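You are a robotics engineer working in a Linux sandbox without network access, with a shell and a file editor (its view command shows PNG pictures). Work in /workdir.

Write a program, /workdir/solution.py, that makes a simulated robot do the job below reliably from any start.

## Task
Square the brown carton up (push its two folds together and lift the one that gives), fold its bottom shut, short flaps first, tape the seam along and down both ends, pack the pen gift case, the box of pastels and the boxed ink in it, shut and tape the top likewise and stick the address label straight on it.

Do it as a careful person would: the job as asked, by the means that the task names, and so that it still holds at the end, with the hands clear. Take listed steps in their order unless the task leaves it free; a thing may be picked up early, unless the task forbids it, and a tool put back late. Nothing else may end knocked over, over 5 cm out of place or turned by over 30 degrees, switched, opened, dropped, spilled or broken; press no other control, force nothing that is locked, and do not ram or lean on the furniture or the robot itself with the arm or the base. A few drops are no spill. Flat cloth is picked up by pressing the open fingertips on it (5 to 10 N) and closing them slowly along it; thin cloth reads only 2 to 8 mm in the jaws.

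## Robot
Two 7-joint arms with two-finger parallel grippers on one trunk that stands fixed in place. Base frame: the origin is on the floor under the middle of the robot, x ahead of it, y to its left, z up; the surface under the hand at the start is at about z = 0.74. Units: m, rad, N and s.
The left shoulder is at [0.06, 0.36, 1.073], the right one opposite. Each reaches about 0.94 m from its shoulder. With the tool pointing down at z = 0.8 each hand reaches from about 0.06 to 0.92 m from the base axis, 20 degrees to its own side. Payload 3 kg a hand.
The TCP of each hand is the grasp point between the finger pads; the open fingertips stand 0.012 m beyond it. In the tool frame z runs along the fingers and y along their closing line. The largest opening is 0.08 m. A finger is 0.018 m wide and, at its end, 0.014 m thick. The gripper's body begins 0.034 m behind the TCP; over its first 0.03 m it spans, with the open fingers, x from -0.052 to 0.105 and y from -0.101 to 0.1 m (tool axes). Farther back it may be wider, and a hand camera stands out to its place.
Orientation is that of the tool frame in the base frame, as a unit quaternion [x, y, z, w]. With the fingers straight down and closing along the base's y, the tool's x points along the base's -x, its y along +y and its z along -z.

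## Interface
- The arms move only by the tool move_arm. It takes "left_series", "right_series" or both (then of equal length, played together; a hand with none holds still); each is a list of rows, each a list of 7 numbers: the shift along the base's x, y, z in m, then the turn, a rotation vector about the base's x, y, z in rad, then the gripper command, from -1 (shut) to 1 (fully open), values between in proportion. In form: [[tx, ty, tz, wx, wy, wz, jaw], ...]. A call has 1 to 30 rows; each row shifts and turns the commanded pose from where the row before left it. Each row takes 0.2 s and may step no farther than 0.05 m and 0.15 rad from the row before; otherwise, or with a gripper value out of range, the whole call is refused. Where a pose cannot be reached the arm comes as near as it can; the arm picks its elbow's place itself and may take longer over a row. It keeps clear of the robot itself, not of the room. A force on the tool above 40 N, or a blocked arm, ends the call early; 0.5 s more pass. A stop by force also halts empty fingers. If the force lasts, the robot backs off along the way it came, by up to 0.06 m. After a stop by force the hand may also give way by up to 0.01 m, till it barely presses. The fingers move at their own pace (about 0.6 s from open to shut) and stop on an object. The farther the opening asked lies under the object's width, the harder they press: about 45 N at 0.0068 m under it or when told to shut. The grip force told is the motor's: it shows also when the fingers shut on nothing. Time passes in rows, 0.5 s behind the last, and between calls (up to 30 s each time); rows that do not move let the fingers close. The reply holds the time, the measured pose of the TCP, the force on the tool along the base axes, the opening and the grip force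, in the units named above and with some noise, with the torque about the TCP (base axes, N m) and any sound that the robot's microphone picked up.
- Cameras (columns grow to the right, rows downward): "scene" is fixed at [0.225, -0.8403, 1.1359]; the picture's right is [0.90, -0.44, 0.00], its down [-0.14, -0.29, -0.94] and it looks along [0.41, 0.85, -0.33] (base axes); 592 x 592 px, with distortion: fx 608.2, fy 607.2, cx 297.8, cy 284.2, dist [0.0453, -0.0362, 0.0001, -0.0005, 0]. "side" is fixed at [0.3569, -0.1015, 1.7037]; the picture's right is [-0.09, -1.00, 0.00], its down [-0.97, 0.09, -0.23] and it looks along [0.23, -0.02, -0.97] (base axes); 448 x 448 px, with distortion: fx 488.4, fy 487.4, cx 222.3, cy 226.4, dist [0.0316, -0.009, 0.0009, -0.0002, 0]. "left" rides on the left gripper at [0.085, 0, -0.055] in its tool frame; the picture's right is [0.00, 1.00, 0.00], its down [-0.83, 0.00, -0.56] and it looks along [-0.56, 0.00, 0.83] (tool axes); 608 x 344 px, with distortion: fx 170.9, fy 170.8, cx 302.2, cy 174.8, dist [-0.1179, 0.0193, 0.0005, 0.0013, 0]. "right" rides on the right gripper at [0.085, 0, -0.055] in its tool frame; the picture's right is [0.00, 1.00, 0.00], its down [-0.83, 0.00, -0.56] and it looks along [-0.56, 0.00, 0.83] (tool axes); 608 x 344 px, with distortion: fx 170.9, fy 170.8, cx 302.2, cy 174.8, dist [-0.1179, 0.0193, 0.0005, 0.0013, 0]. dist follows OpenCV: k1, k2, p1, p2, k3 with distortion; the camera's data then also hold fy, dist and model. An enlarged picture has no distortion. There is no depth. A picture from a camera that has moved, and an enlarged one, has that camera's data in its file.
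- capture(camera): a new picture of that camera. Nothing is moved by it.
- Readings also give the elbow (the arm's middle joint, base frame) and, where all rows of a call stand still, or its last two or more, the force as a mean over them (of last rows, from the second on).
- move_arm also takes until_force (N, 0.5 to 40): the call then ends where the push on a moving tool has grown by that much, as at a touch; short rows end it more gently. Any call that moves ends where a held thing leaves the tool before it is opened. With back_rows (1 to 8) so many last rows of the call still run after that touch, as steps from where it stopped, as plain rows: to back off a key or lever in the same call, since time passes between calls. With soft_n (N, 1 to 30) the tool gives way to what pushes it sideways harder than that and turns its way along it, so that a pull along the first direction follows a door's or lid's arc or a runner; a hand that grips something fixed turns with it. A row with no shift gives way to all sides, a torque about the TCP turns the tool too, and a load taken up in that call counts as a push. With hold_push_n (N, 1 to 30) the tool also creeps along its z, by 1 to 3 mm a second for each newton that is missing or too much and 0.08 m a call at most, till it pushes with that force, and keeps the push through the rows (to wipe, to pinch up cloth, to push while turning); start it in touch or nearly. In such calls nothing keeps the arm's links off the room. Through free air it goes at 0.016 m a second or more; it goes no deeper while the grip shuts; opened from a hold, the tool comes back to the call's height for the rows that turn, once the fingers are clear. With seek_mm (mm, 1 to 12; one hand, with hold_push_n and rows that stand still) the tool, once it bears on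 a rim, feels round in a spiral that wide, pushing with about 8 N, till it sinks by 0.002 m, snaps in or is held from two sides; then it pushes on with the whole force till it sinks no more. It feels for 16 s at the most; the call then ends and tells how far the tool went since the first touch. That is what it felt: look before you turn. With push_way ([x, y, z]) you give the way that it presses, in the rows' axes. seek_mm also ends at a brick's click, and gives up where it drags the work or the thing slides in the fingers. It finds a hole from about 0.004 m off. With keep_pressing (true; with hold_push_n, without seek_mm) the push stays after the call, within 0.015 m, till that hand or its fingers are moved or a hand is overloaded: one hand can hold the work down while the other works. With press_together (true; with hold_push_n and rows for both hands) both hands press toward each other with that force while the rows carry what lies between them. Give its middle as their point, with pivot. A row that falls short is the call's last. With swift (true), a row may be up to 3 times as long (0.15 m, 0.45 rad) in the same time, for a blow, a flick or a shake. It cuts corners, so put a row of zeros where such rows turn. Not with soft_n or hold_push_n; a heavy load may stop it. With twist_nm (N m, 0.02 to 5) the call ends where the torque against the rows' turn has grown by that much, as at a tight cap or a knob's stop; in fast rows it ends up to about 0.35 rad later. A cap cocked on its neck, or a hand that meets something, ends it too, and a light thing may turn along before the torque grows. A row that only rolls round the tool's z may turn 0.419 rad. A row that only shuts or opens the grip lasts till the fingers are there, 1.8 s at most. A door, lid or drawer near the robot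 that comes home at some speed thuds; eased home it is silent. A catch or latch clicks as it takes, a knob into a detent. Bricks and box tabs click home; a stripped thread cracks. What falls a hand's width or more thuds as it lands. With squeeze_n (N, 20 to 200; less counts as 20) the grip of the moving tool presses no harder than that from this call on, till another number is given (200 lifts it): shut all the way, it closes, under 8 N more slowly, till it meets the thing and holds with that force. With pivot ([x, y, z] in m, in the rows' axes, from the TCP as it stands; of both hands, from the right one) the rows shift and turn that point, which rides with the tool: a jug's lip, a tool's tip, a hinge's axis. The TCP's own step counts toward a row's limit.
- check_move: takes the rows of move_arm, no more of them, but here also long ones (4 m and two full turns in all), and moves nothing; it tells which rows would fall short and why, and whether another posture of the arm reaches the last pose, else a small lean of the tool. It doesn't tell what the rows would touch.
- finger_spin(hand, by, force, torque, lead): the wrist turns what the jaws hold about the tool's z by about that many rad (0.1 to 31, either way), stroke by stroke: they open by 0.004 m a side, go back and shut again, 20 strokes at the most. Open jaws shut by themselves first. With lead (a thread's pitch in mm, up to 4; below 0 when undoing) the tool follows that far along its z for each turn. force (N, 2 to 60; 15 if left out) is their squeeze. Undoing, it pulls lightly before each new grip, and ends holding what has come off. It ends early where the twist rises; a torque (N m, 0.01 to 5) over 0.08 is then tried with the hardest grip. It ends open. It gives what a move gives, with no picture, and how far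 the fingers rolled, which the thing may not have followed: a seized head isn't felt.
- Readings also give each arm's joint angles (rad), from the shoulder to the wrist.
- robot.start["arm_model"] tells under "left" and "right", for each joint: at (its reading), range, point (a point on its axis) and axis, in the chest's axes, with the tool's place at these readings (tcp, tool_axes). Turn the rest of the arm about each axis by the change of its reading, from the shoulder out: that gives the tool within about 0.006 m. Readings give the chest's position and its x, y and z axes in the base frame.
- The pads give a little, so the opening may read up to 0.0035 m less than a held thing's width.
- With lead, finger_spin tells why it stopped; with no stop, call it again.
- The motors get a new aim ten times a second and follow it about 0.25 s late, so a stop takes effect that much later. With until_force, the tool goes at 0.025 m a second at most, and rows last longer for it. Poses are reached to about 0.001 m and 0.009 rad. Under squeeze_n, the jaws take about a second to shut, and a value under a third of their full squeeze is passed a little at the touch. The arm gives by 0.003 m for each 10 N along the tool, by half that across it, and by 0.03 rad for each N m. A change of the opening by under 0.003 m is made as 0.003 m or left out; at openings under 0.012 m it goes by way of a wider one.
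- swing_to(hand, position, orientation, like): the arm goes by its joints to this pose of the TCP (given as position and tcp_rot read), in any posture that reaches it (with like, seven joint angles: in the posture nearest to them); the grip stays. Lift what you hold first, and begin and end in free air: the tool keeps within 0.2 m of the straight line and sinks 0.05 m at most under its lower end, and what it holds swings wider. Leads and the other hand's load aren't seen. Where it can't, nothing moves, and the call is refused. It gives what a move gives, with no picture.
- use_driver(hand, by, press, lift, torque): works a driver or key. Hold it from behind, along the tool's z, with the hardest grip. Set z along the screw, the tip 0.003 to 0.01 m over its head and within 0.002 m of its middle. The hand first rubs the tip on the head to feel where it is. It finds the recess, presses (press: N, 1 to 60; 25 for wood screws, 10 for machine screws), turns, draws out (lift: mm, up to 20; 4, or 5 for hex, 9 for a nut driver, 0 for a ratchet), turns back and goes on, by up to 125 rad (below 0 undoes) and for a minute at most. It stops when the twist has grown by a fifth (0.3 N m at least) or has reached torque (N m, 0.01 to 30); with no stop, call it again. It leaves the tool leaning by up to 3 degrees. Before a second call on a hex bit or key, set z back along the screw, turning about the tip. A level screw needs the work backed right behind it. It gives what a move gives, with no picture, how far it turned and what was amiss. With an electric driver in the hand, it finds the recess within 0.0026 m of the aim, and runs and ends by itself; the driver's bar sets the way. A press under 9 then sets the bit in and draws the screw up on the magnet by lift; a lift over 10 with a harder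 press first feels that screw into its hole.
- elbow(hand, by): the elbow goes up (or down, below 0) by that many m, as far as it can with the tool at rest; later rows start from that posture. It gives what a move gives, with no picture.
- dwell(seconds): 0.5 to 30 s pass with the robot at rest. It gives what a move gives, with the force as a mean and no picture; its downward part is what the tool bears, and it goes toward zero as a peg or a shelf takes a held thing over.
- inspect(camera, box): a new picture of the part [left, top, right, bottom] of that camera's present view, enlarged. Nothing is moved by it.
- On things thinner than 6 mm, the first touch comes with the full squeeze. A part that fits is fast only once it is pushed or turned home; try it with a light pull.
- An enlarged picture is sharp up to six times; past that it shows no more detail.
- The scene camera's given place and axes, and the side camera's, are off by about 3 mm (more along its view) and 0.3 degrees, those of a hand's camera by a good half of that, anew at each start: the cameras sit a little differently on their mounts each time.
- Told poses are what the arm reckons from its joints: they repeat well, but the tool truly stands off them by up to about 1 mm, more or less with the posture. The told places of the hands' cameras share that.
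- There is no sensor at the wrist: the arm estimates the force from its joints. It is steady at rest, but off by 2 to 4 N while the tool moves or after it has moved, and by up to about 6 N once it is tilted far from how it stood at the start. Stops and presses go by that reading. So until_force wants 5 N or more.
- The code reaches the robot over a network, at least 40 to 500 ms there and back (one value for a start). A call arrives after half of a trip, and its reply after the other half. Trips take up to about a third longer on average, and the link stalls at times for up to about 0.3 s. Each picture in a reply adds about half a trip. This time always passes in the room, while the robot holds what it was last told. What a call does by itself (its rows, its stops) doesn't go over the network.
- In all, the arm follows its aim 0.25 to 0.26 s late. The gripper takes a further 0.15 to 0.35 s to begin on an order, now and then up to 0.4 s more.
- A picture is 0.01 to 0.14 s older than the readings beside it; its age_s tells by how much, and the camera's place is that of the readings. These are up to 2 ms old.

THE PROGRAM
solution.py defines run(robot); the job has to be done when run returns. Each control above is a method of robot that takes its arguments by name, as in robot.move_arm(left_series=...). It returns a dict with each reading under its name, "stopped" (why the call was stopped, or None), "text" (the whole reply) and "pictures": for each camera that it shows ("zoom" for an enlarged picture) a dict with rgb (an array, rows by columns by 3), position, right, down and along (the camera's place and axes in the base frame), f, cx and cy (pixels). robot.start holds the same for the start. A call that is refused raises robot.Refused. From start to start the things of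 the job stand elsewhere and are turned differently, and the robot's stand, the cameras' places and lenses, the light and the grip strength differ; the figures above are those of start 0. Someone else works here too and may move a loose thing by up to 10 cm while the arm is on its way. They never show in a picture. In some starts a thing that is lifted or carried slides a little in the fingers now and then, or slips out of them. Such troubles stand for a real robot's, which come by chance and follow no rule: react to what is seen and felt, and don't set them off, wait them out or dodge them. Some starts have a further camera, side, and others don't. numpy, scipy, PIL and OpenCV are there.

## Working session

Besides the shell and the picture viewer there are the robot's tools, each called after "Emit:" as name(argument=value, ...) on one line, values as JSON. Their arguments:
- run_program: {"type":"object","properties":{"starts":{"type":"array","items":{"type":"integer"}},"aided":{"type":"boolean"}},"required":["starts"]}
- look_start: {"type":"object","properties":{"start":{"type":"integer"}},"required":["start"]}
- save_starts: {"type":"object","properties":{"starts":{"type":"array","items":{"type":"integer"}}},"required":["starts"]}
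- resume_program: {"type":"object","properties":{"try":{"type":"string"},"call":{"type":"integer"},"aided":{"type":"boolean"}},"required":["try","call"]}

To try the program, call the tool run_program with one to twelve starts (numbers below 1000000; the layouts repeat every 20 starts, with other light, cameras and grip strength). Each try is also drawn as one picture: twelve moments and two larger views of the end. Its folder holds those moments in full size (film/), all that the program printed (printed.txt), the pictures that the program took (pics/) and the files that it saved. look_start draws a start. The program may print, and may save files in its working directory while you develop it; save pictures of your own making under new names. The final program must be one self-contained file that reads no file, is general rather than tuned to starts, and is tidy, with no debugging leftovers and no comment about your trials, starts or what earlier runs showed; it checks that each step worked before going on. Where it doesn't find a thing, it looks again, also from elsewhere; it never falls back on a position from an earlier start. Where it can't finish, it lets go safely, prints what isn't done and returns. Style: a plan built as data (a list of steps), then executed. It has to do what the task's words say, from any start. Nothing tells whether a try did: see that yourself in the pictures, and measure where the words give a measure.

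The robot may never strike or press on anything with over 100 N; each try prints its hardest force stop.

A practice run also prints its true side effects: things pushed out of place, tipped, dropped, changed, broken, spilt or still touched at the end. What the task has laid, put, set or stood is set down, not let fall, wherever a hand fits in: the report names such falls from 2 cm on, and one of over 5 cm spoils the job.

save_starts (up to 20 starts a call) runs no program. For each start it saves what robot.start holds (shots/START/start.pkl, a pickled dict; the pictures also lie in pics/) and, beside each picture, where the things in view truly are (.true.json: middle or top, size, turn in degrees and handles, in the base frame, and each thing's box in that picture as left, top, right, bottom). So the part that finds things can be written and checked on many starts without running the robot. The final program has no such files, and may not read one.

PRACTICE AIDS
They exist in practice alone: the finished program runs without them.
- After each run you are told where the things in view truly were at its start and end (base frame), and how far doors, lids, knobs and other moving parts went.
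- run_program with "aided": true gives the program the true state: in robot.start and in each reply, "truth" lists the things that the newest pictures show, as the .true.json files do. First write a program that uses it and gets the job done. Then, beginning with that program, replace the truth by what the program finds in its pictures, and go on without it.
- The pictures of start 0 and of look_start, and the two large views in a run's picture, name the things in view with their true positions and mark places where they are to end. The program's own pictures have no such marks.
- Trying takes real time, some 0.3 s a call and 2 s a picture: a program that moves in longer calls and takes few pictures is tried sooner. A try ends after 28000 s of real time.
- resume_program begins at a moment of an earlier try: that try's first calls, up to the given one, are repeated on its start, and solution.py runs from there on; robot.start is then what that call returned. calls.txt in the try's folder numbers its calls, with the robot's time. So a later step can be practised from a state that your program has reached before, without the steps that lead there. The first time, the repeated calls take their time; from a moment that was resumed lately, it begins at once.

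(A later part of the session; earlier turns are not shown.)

```bash
cd /workdir && cat src/e_poses.py src/f_room.py
```

```text
# ---------------------------------------------------------------- hand poses

TIP, BACKSTOP = (0, 0, 0.012), (-0.008, 0, 0.009)   # points of the fingers, in the tool's axes

# Squaring, in a frame at the fold that stays down, x along the carton.
SQUARING_YAW = -90
SLIDE = 0.11                                # how far the carton is slid along while it rises


def leaned(lean, camera):
    return turn(Y, -lean) @ tool(-Z, camera)


def beside_fold(side, gap, height):
    """Fingers on end beside one of the flat carton's two folds."""
    return touching(vec(FLAT_HALF + side * (FLAT_HALF + gap), 0, height), leaned(9.5 + side / 2, side * X), TIP, 0.05)


def arc(angle):
    return WIDTH * vec(cos(angle), 0, sin(angle))


def slid(angle):
    return np.interp(angle, (44, 64), (0, SLIDE))


def rising_fold(angle):
    return vec(slid(angle) + LENGTH, 0, 2 * BOARD) + arc(angle)


def fold_on_fingers(angle, along=0.0, up=0.0):
    """The right fingers' flanks against the rising fold."""
    return touching(rising_fold(angle) + vec(along, 0, up), leaned(np.interp(angle, (40, 85), (10, 35)), X), (-0.0105, 0, -0.018), 0.05)


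def fold_under_hand(angle, up=0.0):
    """The right hand's heel on the top wall, with its fingers behind the fold."""
    return touching(rising_fold(angle) + vec(-0.0545, 0, up), leaned(np.interp(angle, (104, 135), (35, 56)), X), (-0.052, 0, -0.05), 0.05)


def backstop(angle, point):
    """The left fingers behind the other fold, which lean away as the wall rises."""
    way = vec(slid(angle), 0, np.interp(angle, (32, 44, 60, 76), (0, 0.0035, 0.0065, 0.014)))
    return touching(point + way, leaned(np.interp(angle, (44, 60, 76), (9, 14, 34)), -X), BACKSTOP, 0.05)


# All further poses are in a frame under the carton's middle, x along the carton.
class Quarter(namedtuple("Quarter", "before after axis angle grip roll tilts swing")):
    """A quarter turn between both hands. The left wrist can't point along its arm, so the carton may be swung round meanwhile."""

    def heading(self, share):
        return turn(Z, self.swing * min(1, 2.5 * share))

    def attitude(self, share):
        return self.heading(share) @ turn(self.axis, share * self.angle)


STAND_UP = Quarter(LYING, BOTTOM_UP, X, -90, vec(0, -0.018, 0.04), 20, (0, 0), 0)
TIP_OVER = Quarter(BOTTOM_UP.flaps(90, 90), ON_END, Y, 90, vec(-0.02, 0, 0.01), -50, (33, 0), -30)
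SET_UPRIGHT = Quarter(ON_END, UPRIGHT, Y, 90, vec(-0.034, 0, 0.018), -78, (0, 8), 0)


def clamp(side, quarter, gap, share=0.0, lift=0.0):
    """Fingertips on two opposite walls, at a share of the quarter turn."""
    Q, tilt = quarter.attitude(share), np.interp(share, (0, 0.4, 1), (quarter.tilts[0] * (side < 0), 0, quarter.tilts[1]))
    out, camera = side * Q @ quarter.axis, Q @ turn(quarter.axis, quarter.roll) @ Z
    point = (depth(quarter.before.centred() @ Q.T) + lift) * Z + Q @ quarter.grip + (quarter.axis @ (HALF_L, HALF_W, 0) + gap) * out
    return touching(point, tool(-cos(tilt) * out - sin(tilt) * camera, cos(tilt) * camera - sin(tilt) * out), (0.008, 0, 0.0115), 0.035)


def level_lookout(side, quarter):
    out = side * quarter.heading(1) @ quarter.axis
    return Pose((quarter.axis @ (HALF_L, HALF_W, 0) + 0.07) * out + 0.3 * Z, tool(-out, Z), 0.08)


def flap_point(hinge, angle, radius, thickness):
    """(outward, up) of a point on a flap, from its wall's line and the carton's middle."""
    return thickness * cos(angle) - radius * sin(angle), hinge + radius * cos(angle) + thickness * sin(angle)


def on_short_flap(side, shape, angle, up=0.0):
    """One finger behind a short flap, the other outside the carton."""
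    out, height = flap_point(SHORT_HINGE, angle, np.interp(angle, (0, 90, 135), (0.06, 0.043, 0.038)), 0.0096)
    width = np.interp(angle, (10, 65), (0.014, 0.08))
    point = vec(side * (HALF_L - BOARD / 2 + out), -0.035 if shape.lower == OPEN else -0.01, shape.middle + height + up)
    R = leaned((side > 0) * np.interp(angle, (10, 70), (8, 4)), -Y)
    return touching(point, R, (0, -side * np.sign(R[0, 1]) * (width / 2 + 0.007), 0.005), width)


def on_long_flap(side, shape, angle, up=0.0, away=0.0, inside=False):
    """Both fingers on the outside of a long flap, or on its inside."""
    face = -1 if inside else 1
    out, height = flap_point(LONG_HINGE, angle, np.interp(-angle if inside else angle, (-85, -50, 0, 90), (0.064, 0.056, 0.056, 0.046)), 0.0076 * face)
    lean = 20 if inside else np.interp(angle, (-45, -15), (26, 22))
    point = vec(side * 0.04, side * (HALF_W - BOARD / 2 + out + away), shape.middle + height + up)
    return touching(point, turn(X, -side * lean) @ tool(-Z, side * Y), (-0.003 * face, 0, 0.0055), 0.08)


def astride_flaps(shape, angle, along, up=0.0):
    """One of the left fingers on each long flap."""
    out, height = flap_point(LONG_HINGE, angle, 0.052, BOARD / 2)
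    width = min(2 * (HALF_W - BOARD / 2 + out), 0.08) if along > 0 else 0.06
    return touching(vec(along, 0, shape.middle + height + up), leaned(-8 if along > 0 else 10, X), TIP, width)


BESIDE_GUN = Pose(vec(-0.015, -0.2, TRAVEL), down(0), 0.08)


def gun_at(shape, along, up, lean, aside=0.0):
    """The right hand's pose that has the gun's roller there, from the middle of the carton's top."""
    toward_roller, toward_blade = vec(-sin(lean), 0, -cos(lean)), vec(-cos(lean), 0, sin(lean))
    R = np.stack([toward_roller, toward_blade, np.cross(toward_roller, toward_blade)], 1)
    return Pose(vec(along, aside, shape.middle + SHUT_END + up) + R @ (GUN_GRIP.p - GUN_ROLLER), R @ GUN_GRIP.R, 0.0)


def gun_balls(pose):
    R = pose.R @ GUN_GRIP.R.T
    return np.c_[pose.p + (GUN_BALLS[:, :3] - GUN_GRIP.p) @ R.T, GUN_BALLS[:, 3]]


def on_gun(up=0.0, width=0.055):
    """In the frame of the lying gun."""
    return Pose(GUN_GRIP.p + (GUN_HEIGHT + up) * Z, GUN_GRIP.R, width)


def carrying_gun(spot):
    """In the base frame: the gun as it lies at that spot, but raised and drawn back."""
    return Pose(vec(0.45, spot.y, TRAVEL), spot.R @ GUN_GRIP.R, 0.0)


LABEL_ASIDE = -0.022                        # from the seam; the leaflet shows the label on one flap
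LABEL_SHIFTS = (0, -0.015, -0.03)           # along the seam, where the arm has no room for the middle


def label_hand(point, way, width, slant=41):
    """The left fingers one over the other, slanting down along a way."""
    return Pose(point, tool(cos(slant) * way - sin(slant) * Z, np.cross(Z, way)), width)


def at_feeder(ahead, up, width=0.0):
    """In the frame of the label on its feeder."""
    return label_hand(vec(ahead, 0, FEEDER[2] + up), X, width)


def laying_label(along, up, slant=41, width=0.0):
    return label_hand(vec(along, LABEL_ASIDE, 2 * SHUT_END + up), -X, width, slant)


# The label's free end comes down first. Then the lower finger slides out from under the other end.
LAYING = [laying_label(*place) for place in ((0.02, 0.12), (0.018, 0.082), (0.03, 0.066), (0.042, 0.048), (0.05, 0.032), (0.052, 0.026))]
LEAVING = [laying_label(*place, 0.008) for place in ((0.066, 0.026, 46), (0.078, 0.03, 51), (0.082, 0.05, 58))]


def dabbing(along, up):
    return touching(vec(along, 0, 2 * SHUT_END + up), down(0), TIP, 0.03)


# Packing. A good is taken near its end, slantwise, so that its other end hangs low in the carton.
Packing = namedtuple("Packing", "end above pitch place yaw")
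PACKING = {"pen case": Packing(0.066, 0.004, 13, vec(-0.047, 0.021, 0.069), 10),
           "pastels": Packing(0.036, 0.004, 25, vec(0.045, -0.017, 0.069), -170),
           "ink": Packing(0.0, -0.008, 0, vec(-0.003, -0.016, 0.075), 0)}


def on_good(name, size):
    """In the good's frame."""
    end, above, pitch = PACKING[name][:3]
    return Pose(vec(-end, 0, size[2] + above), leaned(pitch, X), size[1] + 0.022)


def in_carton(name):
    return Pose(PACKING[name].place, down(PACKING[name].yaw), 0.0)


# A thing is slid over the table between the fingers, or under their tips.
Hold = namedtuple("Hold", "hand pose pinch")


def holds_on_flat(hand, way):
    """The two hands stand side by side when the flat carton has turned half of the way."""
    side, across = SIDES[hand], -90 - (way[0].yaw + way[-1].yaw) / 2
    points = [np.clip((offset + side * 0.125) * turn(Z, across) @ X, (-1, -0.1, 0), (1, 0.1, 0)) + 0.02 * Z for offset in (0.03, 0)]
    return [Hold(hand, Pose(point, down(across + 90 - side * camera), 0.02), False) for point in points for camera in (90, 110, 125, 70)]


def on_flap(shape):
    return Hold("right", Pose(vec(0, HALF_W - BOARD / 2, shape.middle + OPEN_END - 0.018), down(0), 0.05), True)


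def holds_on(name, size):
    if name == GUN:
        return [Hold("right", on_gun(), True)]
    if size[2] > size[1]:
        return [Hold(hand, Pose(size[2] * Z, down(camera), size[1] + 0.022), True) for hand in HANDS for camera in (0, 90, 180, 270)]
    return [Hold(hand, Pose((size[2] + TIP[2]) * Z, down(camera), 0.045), False) for hand in HANDS for camera in (90, 270)]


# ---------------------------------------------------------------- room to work

Solid = namedtuple("Solid", "middle R half")
MARGIN, SCANT = 0.012, 0.006                # room that is sought, and room that will do


def solid(spot, low, high, lean=0.0):
    R = spot.R @ turn(Y, lean)
    return Solid(spot.world([0, 0, 0]) + R @ (vec(*low) + high) / 2, R, (vec(*high) - low) / 2)


def solids_of(name, thing):
    if name == GUN:
        boxes = [((-0.058, -0.012, 0), (0.075, 0.03, 0.046)), ((0.075, -0.032, 0), (0.185, 0.082, 0.058)), ((0.185, -0.055, 0), (0.25, 0.01, 0.058))]
    elif name == FLAT:
        boxes = [((-FLAT_HALF, -OPEN_END, 0), (FLAT_HALF, OPEN_END, 0.008))]
    elif name == CARTON:
        boxes = [((-HALF_L, -HALF_W, 0), (HALF_L, HALF_W, SHUT_END + OPEN_END)), ((-HALF_L, -HALF_W - FLAP, 0.09), (HALF_L, HALF_W + FLAP, 0.12))]
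    else:
        boxes = [(vec(*thing.size) * (-0.5, -0.5, 0), vec(*thing.size) * (0.5, 0.5, 1))]
    return [solid(thing.spot, *box) for box in boxes]


def placed(spot, balls):
    return np.c_[spot.world(balls[:, :3]), balls[:, 3]]


def clearance(balls, solids):
    """The least distance between balls and solids; below 0 where they overlap."""
    gaps = [1.0]
    for middle, R, half in solids:
        beyond = abs((balls[:, :3] - middle) @ R) - half
        gaps.append((np.linalg.norm(np.maximum(beyond, 0), axis=1) + np.minimum(beyond.max(1), 0) - balls[:, 3]).min())
    return min(gaps)


def face_balls(faces, spacing=0.03):
    """Faces as a net of points."""
    nets = []
    for corner, next_a, _, next_b in faces:
        a, b = (np.linspace(corner * 0, end - corner, 2 + int(np.linalg.norm(end - corner) / spacing)) for end in (next_a, next_b))
        nets.append((corner + a[:, None] + b).reshape(-1, 3))
    points = np.vstack(nets)
    return np.c_[points, np.zeros(len(points))]


FLAT_BALLS = face_balls(FLAT_FACES[-1:])


def hand_room(hand, pose, spots, solids):
    """The least room that a hand has in a pose, and above it, in each of these frames."""
    balls = np.vstack([hand_balls(shifted(pose, up * Z)) for up in (0, 0.035, 0.07)])
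    turned = max(abs(nearest(spot.yaw + bearing(pose.R[:, 0]) - MIDDLE_BEARING[hand], 0)) for spot in spots)
    return min(clearance(np.vstack([placed(spot, balls) for spot in spots]), solids), 0.002 * (145 - turned),
               *(reach_margin(hand, spot, [pose]) for spot in spots))


class Sweep:
    """The space that a part of the job takes, in its own frame."""

    def __init__(self, left=(), right=(), faces=(), gun=()):
        self.poses = {"left": list(left), "right": [*right, *gun]}
        self.foreign = np.vstack([*map(hand_balls, left), *map(gun_balls, gun)])  # to the right arm
        balls = np.vstack([self.foreign, *map(hand_balls, self.poses["right"]), *map(face_balls, faces)])
        self.balls = balls[balls[:, 2] - balls[:, 3] < LEAFLET[2]]
        self.low = self.balls[self.balls[:, 2] - self.balls[:, 3] < 0.08]

    def reach(self, spot):
        return min(reach_margin(hand, spot, poses) for hand, poses in self.poses.items() if poses)


def turning_sweep(quarters):
    ways, faces, heading = {hand: [] for hand in HANDS}, [], np.eye(3)
    for quarter in quarters:
        for hand, way in both(clamp, *[(quarter, *case) for case in ((0.025, 0), (0, 0), (0, 0.5), (0, 1), (0.025, 1))]).items():
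            ways[hand] += [Pose(heading @ pose.p, heading @ pose.R, pose.width) for pose in way]
        faces += [resting(quarter.before.centred() @ (heading @ quarter.attitude(share)).T) for share in (0, 0.33, 0.67, 1)]
        heading = heading @ quarter.heading(1)
    return ways, faces


def squaring_sweep():
    ways, faces = turning_sweep([STAND_UP])
    along = (SLIDE + LENGTH / 2) * X
    return Sweep([beside_fold(-1, 0.016, 0.002), backstop(86, vec(0, 0, 0.006)), *[shifted(pose, along) for pose in ways["left"]]],
                 [beside_fold(1, 0.016, 0.002), fold_on_fingers(11, 0.02), *[fold_on_fingers(angle) for angle in (32, 50, 64, 86)],
                  fold_under_hand(122), *[shifted(pose, along) for pose in ways["right"]]],
                 [FLAT_FACES + FLAT_HALF * X, *[part + along for part in faces]])


def working_sweep():
    ways, faces = turning_sweep([TIP_OVER, SET_UPRIGHT])
    shapes = (BOTTOM_UP, UPRIGHT)
    for more in (both(on_short_flap, *product(shapes, (-15, 146))), both(on_long_flap, *product(shapes, (-15, 90))),
                 both(on_long_flap, (UPRIGHT, -95, 0, 0.024), (UPRIGHT, -132, 0, 0, True))):
        ways = {hand: ways[hand] + more[hand] for hand in HANDS}
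    taping = ((-0.135, 0.1, -8), (-0.135, -0.05, -8), (0.1, 0.005, 50), (0.126, 0.005, 68), (0.126, -0.04, 68), (0.135, -0.043, 42))
    left = [*(astride_flaps(shape, *case) for shape in shapes for case in ((35, 0.04, 0.05), (90, 0.04), (90, -0.065))),
            *(shifted(in_carton(name), up * Z) for name in GOODS for up in (0, 0.1)), *(shifted(pose, LABEL_SHIFTS[-1] * X) for pose in LAYING + LEAVING)]
    return Sweep(ways["left"] + left, ways["right"],
                 faces + [UPRIGHT.flaps(SPLAYED, 0).faces()], [gun_at(shape, *place) for shape in shapes for place in taping])


class Room:
    """What stands on the table, and where the work fits in."""

    def __init__(self, table, leaflet, label):
        self.table, self.label = table, label
        half = vec(*FEEDER) / 2
        self.fixed = [solid(leaflet.moved(-0.013), (0, -0.26, 0), (0.15, 0.26, np.hypot(LEAFLET[0], LEAFLET[2])), np.degrees(np.arctan2(LEAFLET[0], LEAFLET[2]))),
                      solid(label.moved(0.026), half * (-1, -1, 0), half * (1, 1, 2)),
                      solid(label, (-LABEL[0] / 2, -LABEL[1] / 2, FEEDER[2] - 0.004), (0, LABEL[1] / 2, FEEDER[2] + 0.002))]
        self.loose = {}

    def besides(self, *names):
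        return self.fixed + [part for name, thing in self.loose.items() if name not in names for part in solids_of(name, thing)]

    def margin_at(self, sweep, spot):
        """The least room to spare: to the fixed things, to the arms' reach and to the right shoulder."""
        foreign = np.vstack([placed(spot, sweep.foreign), *(np.r_[wrist, WRIST_RADIUS] for wrist in wrists("left", spot, sweep.poses["left"]))])
        return min(clearance(placed(spot, sweep.balls), self.fixed), sweep.reach(spot) + MARGIN, shoulder_room(foreign))

    def best_spot(self, sweep, spots, near):
        """Of these spots, one with room to spare that has few loose things in the way."""
        loose = [solids_of(name, self.loose[name]) for name in (GUN, *GOODS)]

        def merit(spot):
            low = placed(spot, sweep.low)
            gaps = np.array([clearance(low, parts) for parts in loose])
            return 10 * min(self.margin_at(sweep, spot), 0.025) + 0.5 * np.minimum(gaps, 0.02).sum() - 0.2 * spot.distance(near)

        return max(spots, key=merit)

    def working_spot(self, sweep):
        grid = product(np.arange(0.12, 0.28, 0.015), np.arange(0.28, 0.58, 0.02), range(200, 221, 5))
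        return self.best_spot(sweep, [Spot(self.table.front + x, self.table.left - y, yaw) for x, y, yaw in grid], Spot(0.5, self.table.left - 0.43, 0))

    def squaring_spot(self, sweep, working):
        grid = product(np.arange(0.12, 0.24, 0.015), np.arange(0.18, 0.46, 0.015))
        spots = [Spot(self.table.front + x, self.table.left - y, SQUARING_YAW) for x, y in grid]
        return self.best_spot(sweep, spots, Spot(working.x, self.table.left - 0.26, 0))

    def drag_way(self, start, end):
        """Spots on a way for the flat carton that keeps it clear of other things."""
        solids, end = self.besides(GUN, FLAT), end._replace(yaw=nearest(end.yaw, start.yaw))

        def way(share, turned, nearer):
            x, y, _ = start.toward(end, share)
            via = Spot(max(x - nearer, self.table.front + 0.08), y, start.toward(end, turned).yaw)
            return [a.toward(b, part) for a, b in ((start, via), (via, end)) for part in (0.25, 0.5, 0.75, 1)]

        ways = [way(*choice) for choice in product((0.5, 1, 0), (0.5, 0, 1), (0, 0.04))]
        return max(ways, key=lambda spots: sum(min(clearance(placed(spot, FLAT_BALLS), solids), 0.015) for spot in spots))

    def drag_holds(self, way):
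        solids = self.besides(FLAT)
        return [max(holds_on_flat(hand, way), key=lambda hold: min(hand_room(hold.hand, hold.pose, way, solids), MARGIN)) for hand in HANDS]

    def grasp(self, name, good, carton):
        """The frame in which the left hand best takes a good to pack it, and the room that it has there."""
        solids = self.besides(FLAT, CARTON, *list(GOODS)[:list(GOODS).index(name) + 1]) + solids_of(CARTON, Thing(carton))
        spots = [good.spot.moved(yaw=yaw) for yaw in range(0, 360, symmetry(good))]
        rooms = [(spot, hand_room("left", on_good(name, good.size), [spot], solids)) for spot in spots]
        return max(rooms, key=lambda room: min(room[1], MARGIN) - 1e-5 * abs(nearest(room[0].yaw - 130, 0)))

    def room_of(self, name, thing, busy, carton):
        """How well a loose thing stands: clear of the work, and so that it can be packed."""
        room = clearance(busy, solids_of(name, thing))
        return room if name == GUN or room < 0 else min(room, self.grasp(name, thing, carton)[1])

    def parking(self, name, busy, carton):
        """The shortest slide that gives a loose thing room, as spots on its way and the hold for it."""
        thing, solids, best = self.loose[name], self.besides(name), (-1.0, None, None)
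        outline = np.vstack([face_balls(block(-half, half) + middle - TABLE * Z) for middle, _, half in solids_of(name, thing._replace(spot=BASE))])
        steps = np.arange(-0.24, 0.25, 0.02)
        for x, y, yaw in sorted(product(steps, steps, (0, -25, 25, -50, 50)), key=lambda move: np.hypot(*move[:2]) + 0.001 * abs(move[2])):
            end = Spot(thing.spot.x + x, thing.spot.y + y, thing.spot.yaw + yaw)
            if not all(self.table.supports(part.middle) for part in solids_of(name, thing._replace(spot=end))):
                continue
            room = self.room_of(name, thing._replace(spot=end), busy, carton)
            if room > best[0]:
                way = [thing.spot.toward(end, share) for share in (0, 0.25, 0.5, 0.75, 1)]
                gaps = [clearance(placed(spot, outline), solids) for spot in way]
                room = min(room, gaps[-1], min(gaps[1:]) + MARGIN - min(gaps[0], SCANT), MARGIN)
                choices = [(min(room, hand_room(hold.hand, hold.pose, way, solids) + SCANT), way, hold) for hold in holds_on(name, thing.size)]
                best = max(best, *choices, key=lambda choice: choice[0])
            if best[0] >= MARGIN:
                break
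        return best[1:]

    def clearing(self, busy, carton):
        """The slides that give the gun and the goods room: of each the name, the way and the hold."""
        before, plans = self.loose, []
        for order in permutations(GOODS):
            self.loose, slides = dict(before), []
            for name in (GUN, *order):
                if self.room_of(name, self.loose[name], busy, carton) < SCANT:
                    way, hold = self.parking(name, busy, carton)
                    self.loose[name] = self.loose[name]._replace(spot=way[-1])
                    slides.append((name, way, hold))
            plans.append((min(self.room_of(name, self.loose[name], busy, carton) for name in GOODS), slides))
            if plans[-1][0] >= SCANT:
                break
        self.loose = before
        return max(plans, key=lambda plan: plan[0])[1]
```

```bash
cd /workdir && sed -n 1,270p src/g_job.py
```

```text
# ---------------------------------------------------------------- the job

class Job:
    """What is known of the table, and the steps of the job."""

    def __init__(self, robot):
        self.body = Body(robot)
        self.eyes = Eyes(self.body)
        self.room = self.carton = None
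        self.working = self.squaring = self.drag = None
        self.gun_spots = {}
        self.taken_from = None

    # ---- looking

    def finder(self, name):
        table = self.room.table
        if name == FLAT:
            return lambda views: find_flat(views, table)
        if name == GUN:
            return lambda views: find_gun(views, table)
        return lambda views: find_good(views, name, table)

    def find(self, name, hand="left"):
        """Look for a loose thing again."""
        spot = self.room.loose[name].spot
        stations, hands = (AROUND, HANDS) if name == FLAT else (CLOSE, (hand,))
        self.room.loose[name] = self.eyes.search(name, self.finder(name), spot.moved(0.07 * (name == GUN)), stations, hands)
        return self.room.loose[name]

    def hover(self, name, hand, pose, spot):
        """Bring a hand over a pose in a loose thing's frame and look once more. Gives that frame."""
        above = shifted(pose, 0.08 * Z)
        self.body.travel_alone(spot, hand, above, LOW_TRAVEL)
        self.body.move(spot, 0.04, **{hand: above})
        seen = self.finder(name)([self.eyes.view(hand)])
        if not seen:
            return spot
        self.room.loose[name] = seen
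        now = seen.spot._replace(yaw=nearest(seen.spot.yaw, spot.yaw, symmetry(seen)))
        require(now.distance(spot) < 0.02 and abs(now.yaw - spot.yaw) < 20, f"the {name} is not where it was")
        return now

    def observe(self, *shapes):
        """Find the squared carton. True if it has the first of these shapes rather than another."""
        near = self.carton.spot
        self.carton = self.eyes.search(CARTON, lambda views: find_carton(views, shapes, near), near, AROUND)
        return self.carton.shape == shapes[0]

    def survey(self):
        def search(what, finder):
            return self.eyes.search(what, finder, Spot(0.42, -0.17, 0), WIDE)

        table = search("table", find_table)
        flat = search(FLAT, lambda views: find_flat(views, table))
        leaflet = search("leaflet", lambda views: find_leaflet(views, table, flat.spot))
        label = search("label", lambda views: find_label(views, FEEDER[2], lambda point: table.supports(point, 0)))
        self.room = Room(table, leaflet, label)
        self.room.loose = {FLAT: flat, **{name: search(name, self.finder(name)) for name in (GUN, *GOODS)}}
        self.gun_spots["home"] = self.room.loose[GUN].spot
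        self.eyes.calibrate(flat.spot)

    # ---- making room

    def slide(self, holds, way):
        """From over a thing at the first spot, take hold of it and slide it through the others."""
        body, start, pinch = self.body, way[0], holds[0].pinch
        poses = {hold.hand: hold.pose for hold in holds}

        def above(height):
            return {hand: shifted(pose, height * Z) for hand, pose in poses.items()}

        body.move(start, 0.04, **above(0.045))
        body.lower(start, **above(0 if pinch else 0.008))
        for hand, deep in above(-0.007).items():
            if pinch:
                require(body.grip(hand, 0.0, squeeze_n=20) > 0.002, "the fingers shut on nothing")
            else:
                require(body.move(start, 0.003, **{hand: deep}, until_force=7), "the fingers met nothing")
        held = {hand: shifted(body.aimed(hand, start), (0 if pinch else -0.0025) * Z) for hand in poses}
        body.move(BASE, 0.008, 2.5, **{hand: [BASE.inside(spot.pose(pose)) for spot in (start, *way)] for hand, pose in held.items()})
        if pinch:
            body.grip(holds[0].hand, holds[0].pose.width)
        body.move(BASE, **{hand: shifted(body.aimed(hand), 0.06 * Z) for hand in poses})

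    def make_room(self):
        room, squaring, working = self.room, squaring_sweep(), working_sweep()
        self.working = room.working_spot(working)
        self.squaring = room.squaring_spot(squaring, self.working)
        drag = room.drag_way(room.loose[FLAT].spot, self.squaring.moved(FLAT_HALF))
        busy = np.vstack([placed(self.squaring, squaring.low), placed(self.working, working.low), *(placed(spot, FLAT_BALLS) for spot in drag)])
        for name, way, hold in room.clearing(busy, self.working):
            require(self.find(name, hold.hand).spot.distance(way[0]) < 0.02, f"the {name} is not where it was")
            self.slide([hold], [self.hover(name, hold.hand, hold.pose, way[0]), *way[1:]])
            room.loose[name] = room.loose[name]._replace(spot=way[-1])
            require(self.find(name, hold.hand).spot.distance(way[-1]) < 0.02, f"the {name} did not slide along")
        self.gun_spots["aside"] = room.loose[GUN].spot

    def place_flat(self):
        goal = self.squaring.moved(FLAT_HALF)
        for _ in range(3):
            flat = self.find(FLAT).spot
            if flat.distance(goal) < 0.012 and abs(nearest(flat.yaw - goal.yaw, 0)) < 4:
                return
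            way = [flat, *self.room.drag_way(flat, goal)]
            holds = self.room.drag_holds(way)
            self.body.travel(flat, **{hold.hand: hold.pose for hold in holds})
            self.slide(holds, way)
            self.room.loose[FLAT] = Thing(goal)
        raise Trouble("the flat carton does not come to its place")

    # ---- squaring

    def lift_fold(self, frame):
        """Push the two folds together and lift the right one till the creases give."""
        body = self.body
        body.travel(frame, **pair(beside_fold, 0.016, 0.1))
        body.move(frame, 0.04, **pair(beside_fold, 0.016, 0.04))
        body.lower(frame, left=beside_fold(-1, 0.016, 0.006), right=beside_fold(1, 0.016, 0.0035))
        body.shift("left", -0.012 * Z, 0.002, until_force=6)
        left, right = body.aimed("left", frame), beside_fold(1, 0.002, 0.0035)
        body.move(frame, 0.003, left=shifted(left, 0.014 * X), right=right)
        require((body.force("right", frame) - body.force("left", frame))[0] > 12, "the folds are not between the hands")

        def lifted(angle, eased):
            return shifted(right, arc(angle) - arc(2) + eased * X)

        body.move(frame, 0.002, right=lifted(12, 0))
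        body.move(frame, 0.003, left=shifted(left, 0.009 * X), right=lifted(12, 0.005))
        body.move(frame, 0.008, right=[*(lifted(angle, 0.005) for angle in (18, 24, 30, 35)),
                                       *(lifted(angle, 0.009) for angle in (28, 22, 15)), lifted(15, 0.03)])

    def raise_walls(self, frame):
        """Push the lifted fold on till the walls stand, and past that, so that they spring back to square."""
        body = self.body
        body.move(frame, 0.01, right=[fold_on_fingers(11, 0.02, 0.01), fold_on_fingers(11, 0.008)])
        require(body.move(frame, 0.003, right=fold_on_fingers(11, -0.02), until_force=7), "the fold has not come up")
        frame = frame.moved((body.aimed("right", frame).p - fold_on_fingers(11).p)[0])
        left = body.aimed("left", frame)
        point, angles = left.p + left.R @ BACKSTOP, (15, 20, 26, 32, 38, 44, 50, 56, 60, 64, 70, 76, 81, 86)
        body.move(frame, 0.003, right=fold_on_fingers(11, -0.006))
        body.move(frame, 0.007, left=[backstop(angle, point) for angle in angles], right=[fold_on_fingers(angle, -0.005) for angle in angles])
        self.carton = Carton(frame.moved(SLIDE + LENGTH / 2), LYING, 90, (0, 0))
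        body.move(frame, 0.003, right=fold_under_hand(86, -0.004))
        require(body.force("right")[2] > 8, "the walls have not come up")
        body.move(frame, 0.005, left=shifted(backstop(86, point), -0.02 * X))
        body.move(frame, 0.02, left=[shifted(backstop(86, point), vec(-back, 0, up)) for back, up in ((0.04, 0.12), (0.2, 0.2))])
        body.move(frame, 0.008, 3.4, right=[fold_under_hand(angle, np.interp(angle, (97, 115), (-0.004, -0.001))) for angle in range(92, 123, 6)])
        hand = body.aimed("right", frame)
        body.move(frame, 0.003, right=[shifted(hand, arc(angle) - arc(125)) for angle in (130, 135, 140, 145)], until_force=10)
        body.wait(5)
        hand = shifted(body.aimed("right", frame), -arc(135) - 0.001 * Z)
        body.move(frame, 0.008, right=[shifted(hand, arc(angle)) for angle in (130, 124, 118, 112, 106, 100, 95, 90)])
        body.shift("right", 0.01 * Z, 0.003)
        body.move(frame, 0.02, right=[shifted(hand, arc(90) + vec(0.01, 0, 0.03)), shifted(hand, arc(90) + vec(0.1, 0, 0.09))._replace(R=down(0))])

    def square_up(self):
        self.place_flat()
        frame = self.room.loose[FLAT].spot.moved(-FLAT_HALF)
        self.lift_fold(frame)
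        self.raise_walls(frame)
        self.observe(LYING)
        require(abs(self.carton.skew - 90) < 10, "the carton is not square")
        del self.room.loose[FLAT]

    # ---- turning and folding

    def turn_between_hands(self, quarter):
        body, frame = self.body, self.carton.spot
        body.take_posture("level")
        body.move(frame, 0.04, **pair(level_lookout, quarter))
        body.move(frame, **both(clamp, (quarter, 0.03, 0, 0.08), (quarter, 0.018, 0, 0.02)))
        body.move(frame, 0.015, **pair(clamp, quarter, 0.012))
        require(body.move(frame, 0.002, **pair(clamp, quarter, -0.01), until_force=6), "the carton is not between the hands")
        gap = np.mean([side * (body.aimed(hand, frame).p - clamp(side, quarter, 0).p) @ quarter.axis for hand, side in SIDES.items()]) - 0.0027
        body.move(frame, 0.002, **pair(clamp, quarter, gap))
        body.move(frame, 0.005, **pair(clamp, quarter, gap, 0, 0.02))
        body.move(frame, 0.02, 6.3, **both(clamp, *[(quarter, gap, share, 0.02) for share in np.linspace(0, 1, 19)[1:]]))
        body.move(frame, 0.004, **pair(clamp, quarter, gap, 1))
        self.carton = self.carton._replace(spot=frame.moved(yaw=quarter.swing))
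        body.move(frame, 0.005, **pair(clamp, quarter, 0.02, 1))
        body.move(frame, **pair(clamp, quarter, 0.035, 1, 0.08))
        body.move(frame, **pair(level_lookout, quarter))

    def quarter_turn(self, quarter):
        if not self.observe(quarter.after, quarter.before):
            self.turn_between_hands(quarter)
            require(self.observe(quarter.after, quarter.before), "the carton has not turned over")

    def bring_in_line(self, shape):
        """Slide the carton by a long flap till its seam points at the right shoulder."""
        for _ in range(3):
            self.observe(shape)
            spot = self.carton.spot._replace(yaw=nearest(self.carton.spot.yaw, self.working.yaw + 20, 180))
            self.carton = self.carton._replace(spot=spot)
            if spot.distance(self.working) < 0.012 and abs(spot.yaw - self.working.yaw) < 4:
                return
            self.body.travel_alone(spot, "right", on_flap(shape).pose)
            self.slide([on_flap(shape)], [spot.toward(self.working, share) for share in np.linspace(0, 1, 6)])
            self.carton = self.carton._replace(spot=self.working)
        raise Trouble("the carton does not come to its place")

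    def fold_short_flaps(self, shape, beyond, seconds):
        """Fold them in beyond the level and hold them there, so that they spring back to it."""
        self.observe(shape)
        body, frame = self.body, self.carton.spot

        def flaps(angles):
            return both(on_short_flap, *[(shape, angle) for angle in angles])

        body.travel(frame, **pair(on_short_flap, shape, -15, 0.08))
        body.move(frame, 0.04, **pair(on_short_flap, shape, -15, 0.05))
        body.lower(frame, **pair(on_short_flap, shape, -12))
        body.move(frame, 0.01, **flaps(range(0, 127, 7)))
        body.move(frame, 0.002, **flaps(np.linspace(130, beyond, 5)), until_force=10)
        body.wait(seconds)
        body.move(frame, 0.015, **both(on_short_flap, *[(shape, angle) for angle in range(135, 70, -12)], (shape, 70, 0.1)))
        require(self.observe(shape.flaps(shape.upper[0], FOLDED), shape), "the short flaps do not stay in")

    def fold_long_flaps(self, shape):
        self.observe(shape)
        body, frame = self.body, self.carton.spot
        start, away = shape.upper[0] - 15, 0.024 * (shape.upper[0] < 0)
        body.travel(frame, **pair(on_long_flap, shape, start, 0.14, away))
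        body.move(frame, 0.03, **pair(on_long_flap, shape, start, 0.05, away))
        body.lower(frame, **pair(on_long_flap, shape, start, 0, away))
        body.move(frame, 0.007, 2.9, **both(on_long_flap, *[(shape, angle) for angle in range(start, 91, 5)]))
        body.wait(8)
        body.move(frame, 0.015, **both(on_long_flap, *[(shape, angle) for angle in range(80, 29, -10)], (shape, 20, 0.06), (shape, 0, 0.08)))
        require(self.observe(shape.flaps(AJAR, FOLDED), shape) and min(self.carton.long) > 25, "the long flaps do not stay in")

    def splay_long_flaps(self):
        """Bend them outward, so that a hand can reach into the carton."""
        self.observe(UPRIGHT)
        body, frame = self.body, self.carton.spot

        def flaps(angles):
            return both(on_long_flap, *[(UPRIGHT, angle, 0, 0, True) for angle in angles])

        body.travel(frame, **pair(on_long_flap, UPRIGHT, 14, 0.08, 0, True))
        body.move(frame, 0.04, **pair(on_long_flap, UPRIGHT, 14, 0.04, 0, True))
        body.lower(frame, **pair(on_long_flap, UPRIGHT, 14, 0, 0, True))
        body.move(frame, 0.008, **flaps(np.linspace(8, -132, 20)))
        body.wait(3)
        body.move(frame, 0.012, **flaps(np.linspace(-122, -30, 6)))
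        require(self.observe(UPRIGHT.flaps(SPLAYED, 0), UPRIGHT), "the long flaps do not stay out")

    # ---- taping

    def take_gun(self):
        body = self.body
        if not body.holds("right"):
            spot = self.hover(GUN, "right", on_gun(), self.find(GUN, "right").spot)
            body.move(spot, right=on_gun(0.04))
            body.lower(spot, right=on_gun())
            require(0.018 < body.grip("right", 0.0, squeeze_n=200) < 0.027, "the gun's handle is not in the fingers")
            body.move(spot, 0.006, right=on_gun(0.02, 0.0))
            body.move(spot, 0.015, right=on_gun(0.1, 0.0))
            body.move(BASE, 0.02, right=carrying_gun(spot))

    def lay_gun_down(self, where):
        body, spot = self.body, self.gun_spots[where]
        self.take_gun()
        body.move(BASE, 0.02, 4.6, right=carrying_gun(spot))
        body.move(spot, 0.02, right=[on_gun(0.1, 0.0), on_gun(0.012, 0.0)])
        body.move(spot, 0.003, right=on_gun(-0.008, 0.0), until_force=6)
        body.grip("right", on_gun().width)
        body.shift("right", 0.08 * Z)
```

```bash
cd /workdir && sed -n 271,520p src/g_job.py
```

```text
        self.room.loose[GUN] = Thing(spot)
        lies = self.find(GUN, "right").spot
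        require(lies.distance(spot) < 0.025 and abs(nearest(lies.yaw - spot.yaw, 0)) < 12, "the gun is not in its place")

    def feel(self, frame, pose_at, places, back, force):
        """Step the gun through places till it is pushed back with that force. Gives the place that it came to."""
        pushes = []
        for place in places:
            self.body.move(frame, 0.004, right=pose_at(place))
            push = self.body.force("right", frame) @ back
            if pushes and push - np.median(pushes[:4]) > force:
                break
            pushes.append(push)
        return place

    def withdraw_gun(self):
        """The left hand makes way; then the gun goes up and aside."""
        body, frame, shape = self.body, self.carton.spot, self.carton.shape
        body.move(frame, 0.02, left=[shifted(body.aimed("left", frame), 0.05 * Z), BESIDE_GUN])
        body.move(frame, 0.02, 4.6, right=[shifted(body.aimed("right", frame), 0.04 * Z), gun_at(shape, 0, 0.1, 0, 0.12)])

    def tape(self, shape):
        """Up the far end, along the seam toward the robot and down the near end, while the left hand holds the flaps."""
        body = self.body
        if body.holds("right"):
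            self.lay_gun_down("aside")
        self.observe(shape.flaps(AJAR, FOLDED))
        frame = self.carton.spot

        def gun(along, up, lean, aside=0):
            return gun_at(shape, along / 1000, up / 1000, lean, aside / 1000)

        def roll(*places, step=0.004, swing=3.4):
            body.move(frame, step, swing, right=[gun(*place) for place in places])

        self.take_gun()
        body.travel(frame, left=BESIDE_GUN)
        roll((0, 100, 0, 120), (-137, 100, -8), (-137, -50, -8), step=0.018, swing=4.6)
        body.reach_under(frame, [astride_flaps(shape, 35, 0.04, 0.05), astride_flaps(shape, 35, 0.04, 0.015)])
        body.move(frame, 0.008, left=[astride_flaps(shape, angle, 0.04) for angle in range(35, 91, 11)])
        body.move(frame, 0.003, left=astride_flaps(shape, 90, 0.04, -0.009))

        wall = self.feel(frame, lambda along: gun(along, -50, -8), np.arange(-128, -94, 2.5), -X, 2.4) + 2.5
        require(wall < -94, "the gun's roller meets nothing")
        body.heard = ""
        roll((wall, 8, -8), (wall + 3, 19, -8), (-95, 22, -5))
        top = self.feel(frame, lambda up: gun(-95, up, -5), np.arange(20, -1, -2), Z, 5)
        roll((-85, top, -2))
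        body.move(frame, 0.02, left=[astride_flaps(shape, 90, 0.04, 0.03), shifted(astride_flaps(shape, 90, 0.04, 0.08), -0.15 * Y)])
        roll((-40, top, 3), (0, top, 6), (50, top, 12), (95, top, 20), (100, top - 5, 50), step=0.008, swing=2.6)
        require("rip" in body.heard, "no tape came off the roll")

        body.move(frame, 0.02, left=[astride_flaps(shape, 90, -0.065, 0.08), astride_flaps(shape, 90, -0.065, 0.01)])
        body.move(frame, 0.004, left=astride_flaps(shape, 90, -0.065, -0.011))
        roll((100, top - 7, 68), (107, top - 8, 68), (112, 16, 68), (126, 5, 68))
        wall = self.feel(frame, lambda along: gun(along, -10, 68), np.r_[126, np.arange(122, 109, -2)], X, 3) - 3
        roll((wall, -40, 68))
        body.heard = ""
        for lean in range(43, 26, -4):
            roll((wall + (68 - lean) / 4, -43, lean), step=0.008, swing=5)
            if "snap" in body.heard:
                break
        require("snap" in body.heard, "the tape is not cut")
        roll((wall + 20, -44, lean), (wall + 17, 40, 32), step=0.01, swing=5)
        body.move(frame, 0.02, left=[astride_flaps(shape, 90, -0.065, 0.05), BESIDE_GUN])
        roll((100, 100, 20, 40), (0, 100, 0, 120), step=0.02, swing=4.6)

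    def check_shut(self, shape):
        self.observe(shape.flaps(90, 90))
        self.eyes.search("tape on the seam", lambda views: seam_is_taped(views, self.carton), self.carton.spot, AROUND)

    # ---- packing

    def take_good(self, name):
        body, room = self.body, self.room
        good = self.find(name)
        if room.grasp(name, good, self.carton.spot)[1] < 0:
            way, hold = room.parking(name, placed(self.carton.spot, working_sweep().low), self.carton.spot)
            self.slide([hold], [self.hover(name, hold.hand, hold.pose, way[0]), *way[1:]])
            room.loose[name] = good._replace(spot=way[-1])
            good = self.find(name)
        pose = on_good(name, good.size)
        spot = self.hover(name, "left", pose, room.grasp(name, good, self.carton.spot)[0])
        body.move(spot, left=shifted(pose, 0.025 * Z))
        body.lower(spot, left=pose)
        require(abs(vec(*good.size[1:]) - body.grip("left", 0.0, squeeze_n=20)).min() < 0.008, f"the {name} is not in the fingers")
        self.taken_from = spot.pose(pose)
        body.shift("left", 0.03 * Z, 0.01)

    def put_in(self, name):
        body, frame, pose = self.body, self.carton.spot, in_carton(name)
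        body.travel(frame, LOW_TRAVEL, 0.02, left=pose)
        body.move(frame, 0.015, left=[shifted(pose, 0.1 * Z), shifted(pose, 0.03 * Z)])
        body.move(frame, 0.005, left=pose, until_force=8)
        require(body.holds("left"), f"the {name} has left the fingers")
        body.grip("left", body.opening("left") + 0.007)
        body.shift("left", 0.03 * Z, 0.008)

    def pack(self, name):
        def inside(views):
            return filled(views, self.carton.spot.world(MOUTH), PACKED_COLOUR[name]) > 0.015

        if not self.body.holds("left"):
            self.observe(UPRIGHT.flaps(SPLAYED, 0))
            self.room.loose[CARTON] = Thing(self.carton.spot)
            if not inside(self.eyes.views):
                self.take_good(name)
        if self.body.holds("left"):
            self.put_in(name)
        self.eyes.search(f"{name} in the carton", inside, self.carton.spot, AROUND)
        del self.room.loose[name]

    # ---- labelling

    def label_on_feeder(self, views):
        return find_label(views, FEEDER[2], lambda point: Spot(*point, 0).distance(self.room.label) < 0.13)

    def take_label(self):
        body, frame = self.body, self.eyes.search("label", self.label_on_feeder, self.room.label, CLOSE, ("left",))
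        body.travel(frame, LOW_TRAVEL, left=at_feeder(-0.11, 0.12, 0.04))
        body.move(frame, left=[at_feeder(-0.11, 0.12, 0.04), at_feeder(-0.1, 0.011, 0.04)])
        body.lower(frame, left=at_feeder(-0.053, 0.011, 0.04))
        body.grip("left", 0.024)
        body.move(frame, 0.004, left=at_feeder(-0.053, 0.021, 0.024))
        body.grip("left", 0.0, squeeze_n=200)
        body.move(frame, 0.004, left=[at_feeder(-0.05, 0.028), at_feeder(-0.043, 0.065)])
        body.move(frame, 0.008, left=at_feeder(-0.05, 0.13))

    def lay_label(self):
        body, frames = self.body, [self.carton.spot.moved(shift) for shift in LABEL_SHIFTS]
        frame = max(frames, key=lambda spot: min(self.room.margin_at(Sweep(LAYING + LEAVING), spot), MARGIN))
        body.travel(frame, LOW_TRAVEL, 0.02, left=LAYING[0])
        body.move(frame, 0.015, left=LAYING[0])
        body.move(frame, 0.004, left=LAYING)
        body.grip("left", 0.008)
        body.move(frame, 0.004, left=LEAVING)
        body.move(frame, 0.015, left=laying_label(0.06, 0.14, 90, 0.008))

    def label_on_carton(self, views):
        return find_label(views, 2 * SHUT_END, lambda point: Spot(*point, 0).distance(self.carton.spot) < 0.08, PAPER_ON_CARD)

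    def stick_label(self):
        self.observe(SEALED)
        if not self.label_on_carton(self.eyes.views):
            self.take_label()
            self.lay_label()
        self.eyes.search("label on the carton", self.label_on_carton, self.carton.spot, AROUND)

    def press_label(self):
        body, carton = self.body, self.carton.spot
        label = self.eyes.search("label on the carton", self.label_on_carton, carton, AROUND)
        frame = label._replace(yaw=nearest(label.yaw, carton.yaw, 180))
        body.travel_alone(frame, "left", dabbing(0, 0.03))
        for along in (0, -0.022, -0.044, 0.022, 0.044):
            body.move(frame, 0.04, left=dabbing(along, 0.008))
            require(body.move(frame, 0.004, left=dabbing(along, -0.012), until_force=8), "the fingers do not meet the label")
            body.move(frame, left=dabbing(along, 0.008))
        require(abs(frame.yaw - carton.yaw) < 8, "the label is askew")

    # ---- ending, and troubles

    def stand_clear(self):
        self.body.travel(BASE, **PARKED)

    def back_off(self):
        """After a trouble, draw the empty hands back and raise both."""
        body = self.body
        body.settle()
        empty = [hand for hand in HANDS if not (body.holds(hand) and body.aimed(hand).p[2] > 0.06)]
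        for hand in empty:
            if body.aim[hand].width < 0.01:
                body.grip(hand, min(body.opening(hand) + 0.02, 0.08))
        try:
            body.move(BASE, 0.01, **{hand: shifted(body.aimed(hand), -0.04 * (hand in empty) * body.aim[hand].R[:, 2]) for hand in HANDS})
        except Trouble:
            body.move(BASE, 0.01, **{hand: shifted(body.aimed(hand), vec(0.03, -0.03 * side, 0.02)) for hand, side in SIDES.items()})
        if body.holds("right") and body.aim["right"].R[2, 2] > -0.5:
            self.withdraw_gun()
        body.rise()

    def let_go(self):
        """Put back what the hands hold, and leave them clear."""
        body = self.body
        if body.holds("left") and self.taken_from:
            pose = BASE.inside(self.taken_from)._replace(width=0.0)
            body.travel(BASE, left=pose)
            body.move(BASE, 0.02, left=shifted(pose, 0.03 * Z))
            body.move(BASE, 0.005, left=pose, until_force=6)
            body.grip("left", self.taken_from.width)
        if body.holds("right"):
            self.lay_gun_down("home")
        self.stand_clear()


Step = namedtuple("Step", "says do arguments", defaults=((),))
PLAN = [
    Step("look over the table", Job.survey),
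    Step("make room", Job.make_room),
    Step("square the carton up", Job.square_up),
    Step("stand it bottom up", Job.quarter_turn, (STAND_UP,)),
    Step("bring it in line", Job.bring_in_line, (BOTTOM_UP,)),
    Step("fold the bottom's short flaps", Job.fold_short_flaps, (BOTTOM_UP, 160, 0.5)),
    Step("fold the bottom's long flaps", Job.fold_long_flaps, (BOTTOM_UP.flaps(0, FOLDED),)),
    Step("tape the bottom", Job.tape, (BOTTOM_UP,)),
    Step("lay the gun aside", Job.lay_gun_down, ("aside",)),
    Step("see that the bottom stays shut", Job.check_shut, (BOTTOM_UP,)),
    Step("tip the carton on its end", Job.quarter_turn, (TIP_OVER,)),
    Step("set it upright", Job.quarter_turn, (SET_UPRIGHT,)),
    Step("bring it in line again", Job.bring_in_line, (UPRIGHT,)),
    Step("open the top wide", Job.splay_long_flaps),
    *(Step(f"pack the {name}", Job.pack, (name,)) for name in GOODS),
    Step("fold the top's short flaps", Job.fold_short_flaps, (UPRIGHT.flaps(SPLAYED, 0), 146, 12)),
    Step("fold the top's long flaps", Job.fold_long_flaps, (UPRIGHT.flaps(SPLAYED, FOLDED),)),
    Step("tape the top", Job.tape, (UPRIGHT,)),
    Step("put the gun back", Job.lay_gun_down, ("home",)),
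    Step("see that the top stays shut", Job.check_shut, (UPRIGHT,)),
    Step("stick the label on", Job.stick_label),
    Step("press the label down", Job.press_label),
    Step("take the hands away", Job.stand_clear),
]
ATTEMPTS = 5


def attempt(robot, says, action, *arguments):
    """True if the action went through; else its trouble is printed."""
    try:
        action(*arguments)
    except (Trouble, robot.Refused) as trouble:
        print(f"{says}: {trouble}")
        return False
    return True


def perform(robot, job, step):
    for _ in range(ATTEMPTS):
        if attempt(robot, step.says, step.do, job, *step.arguments):
            return True
        attempt(robot, "back off", job.back_off)
    return False


def run(robot):
    job = Job(robot)
    for index, step in enumerate(PLAN):
        if not perform(robot, job, step):
            attempt(robot, "let go", job.let_go)
            print("Not done:", "; ".join(later.says for later in PLAN[index:]))
            return
    print("Done.")
```

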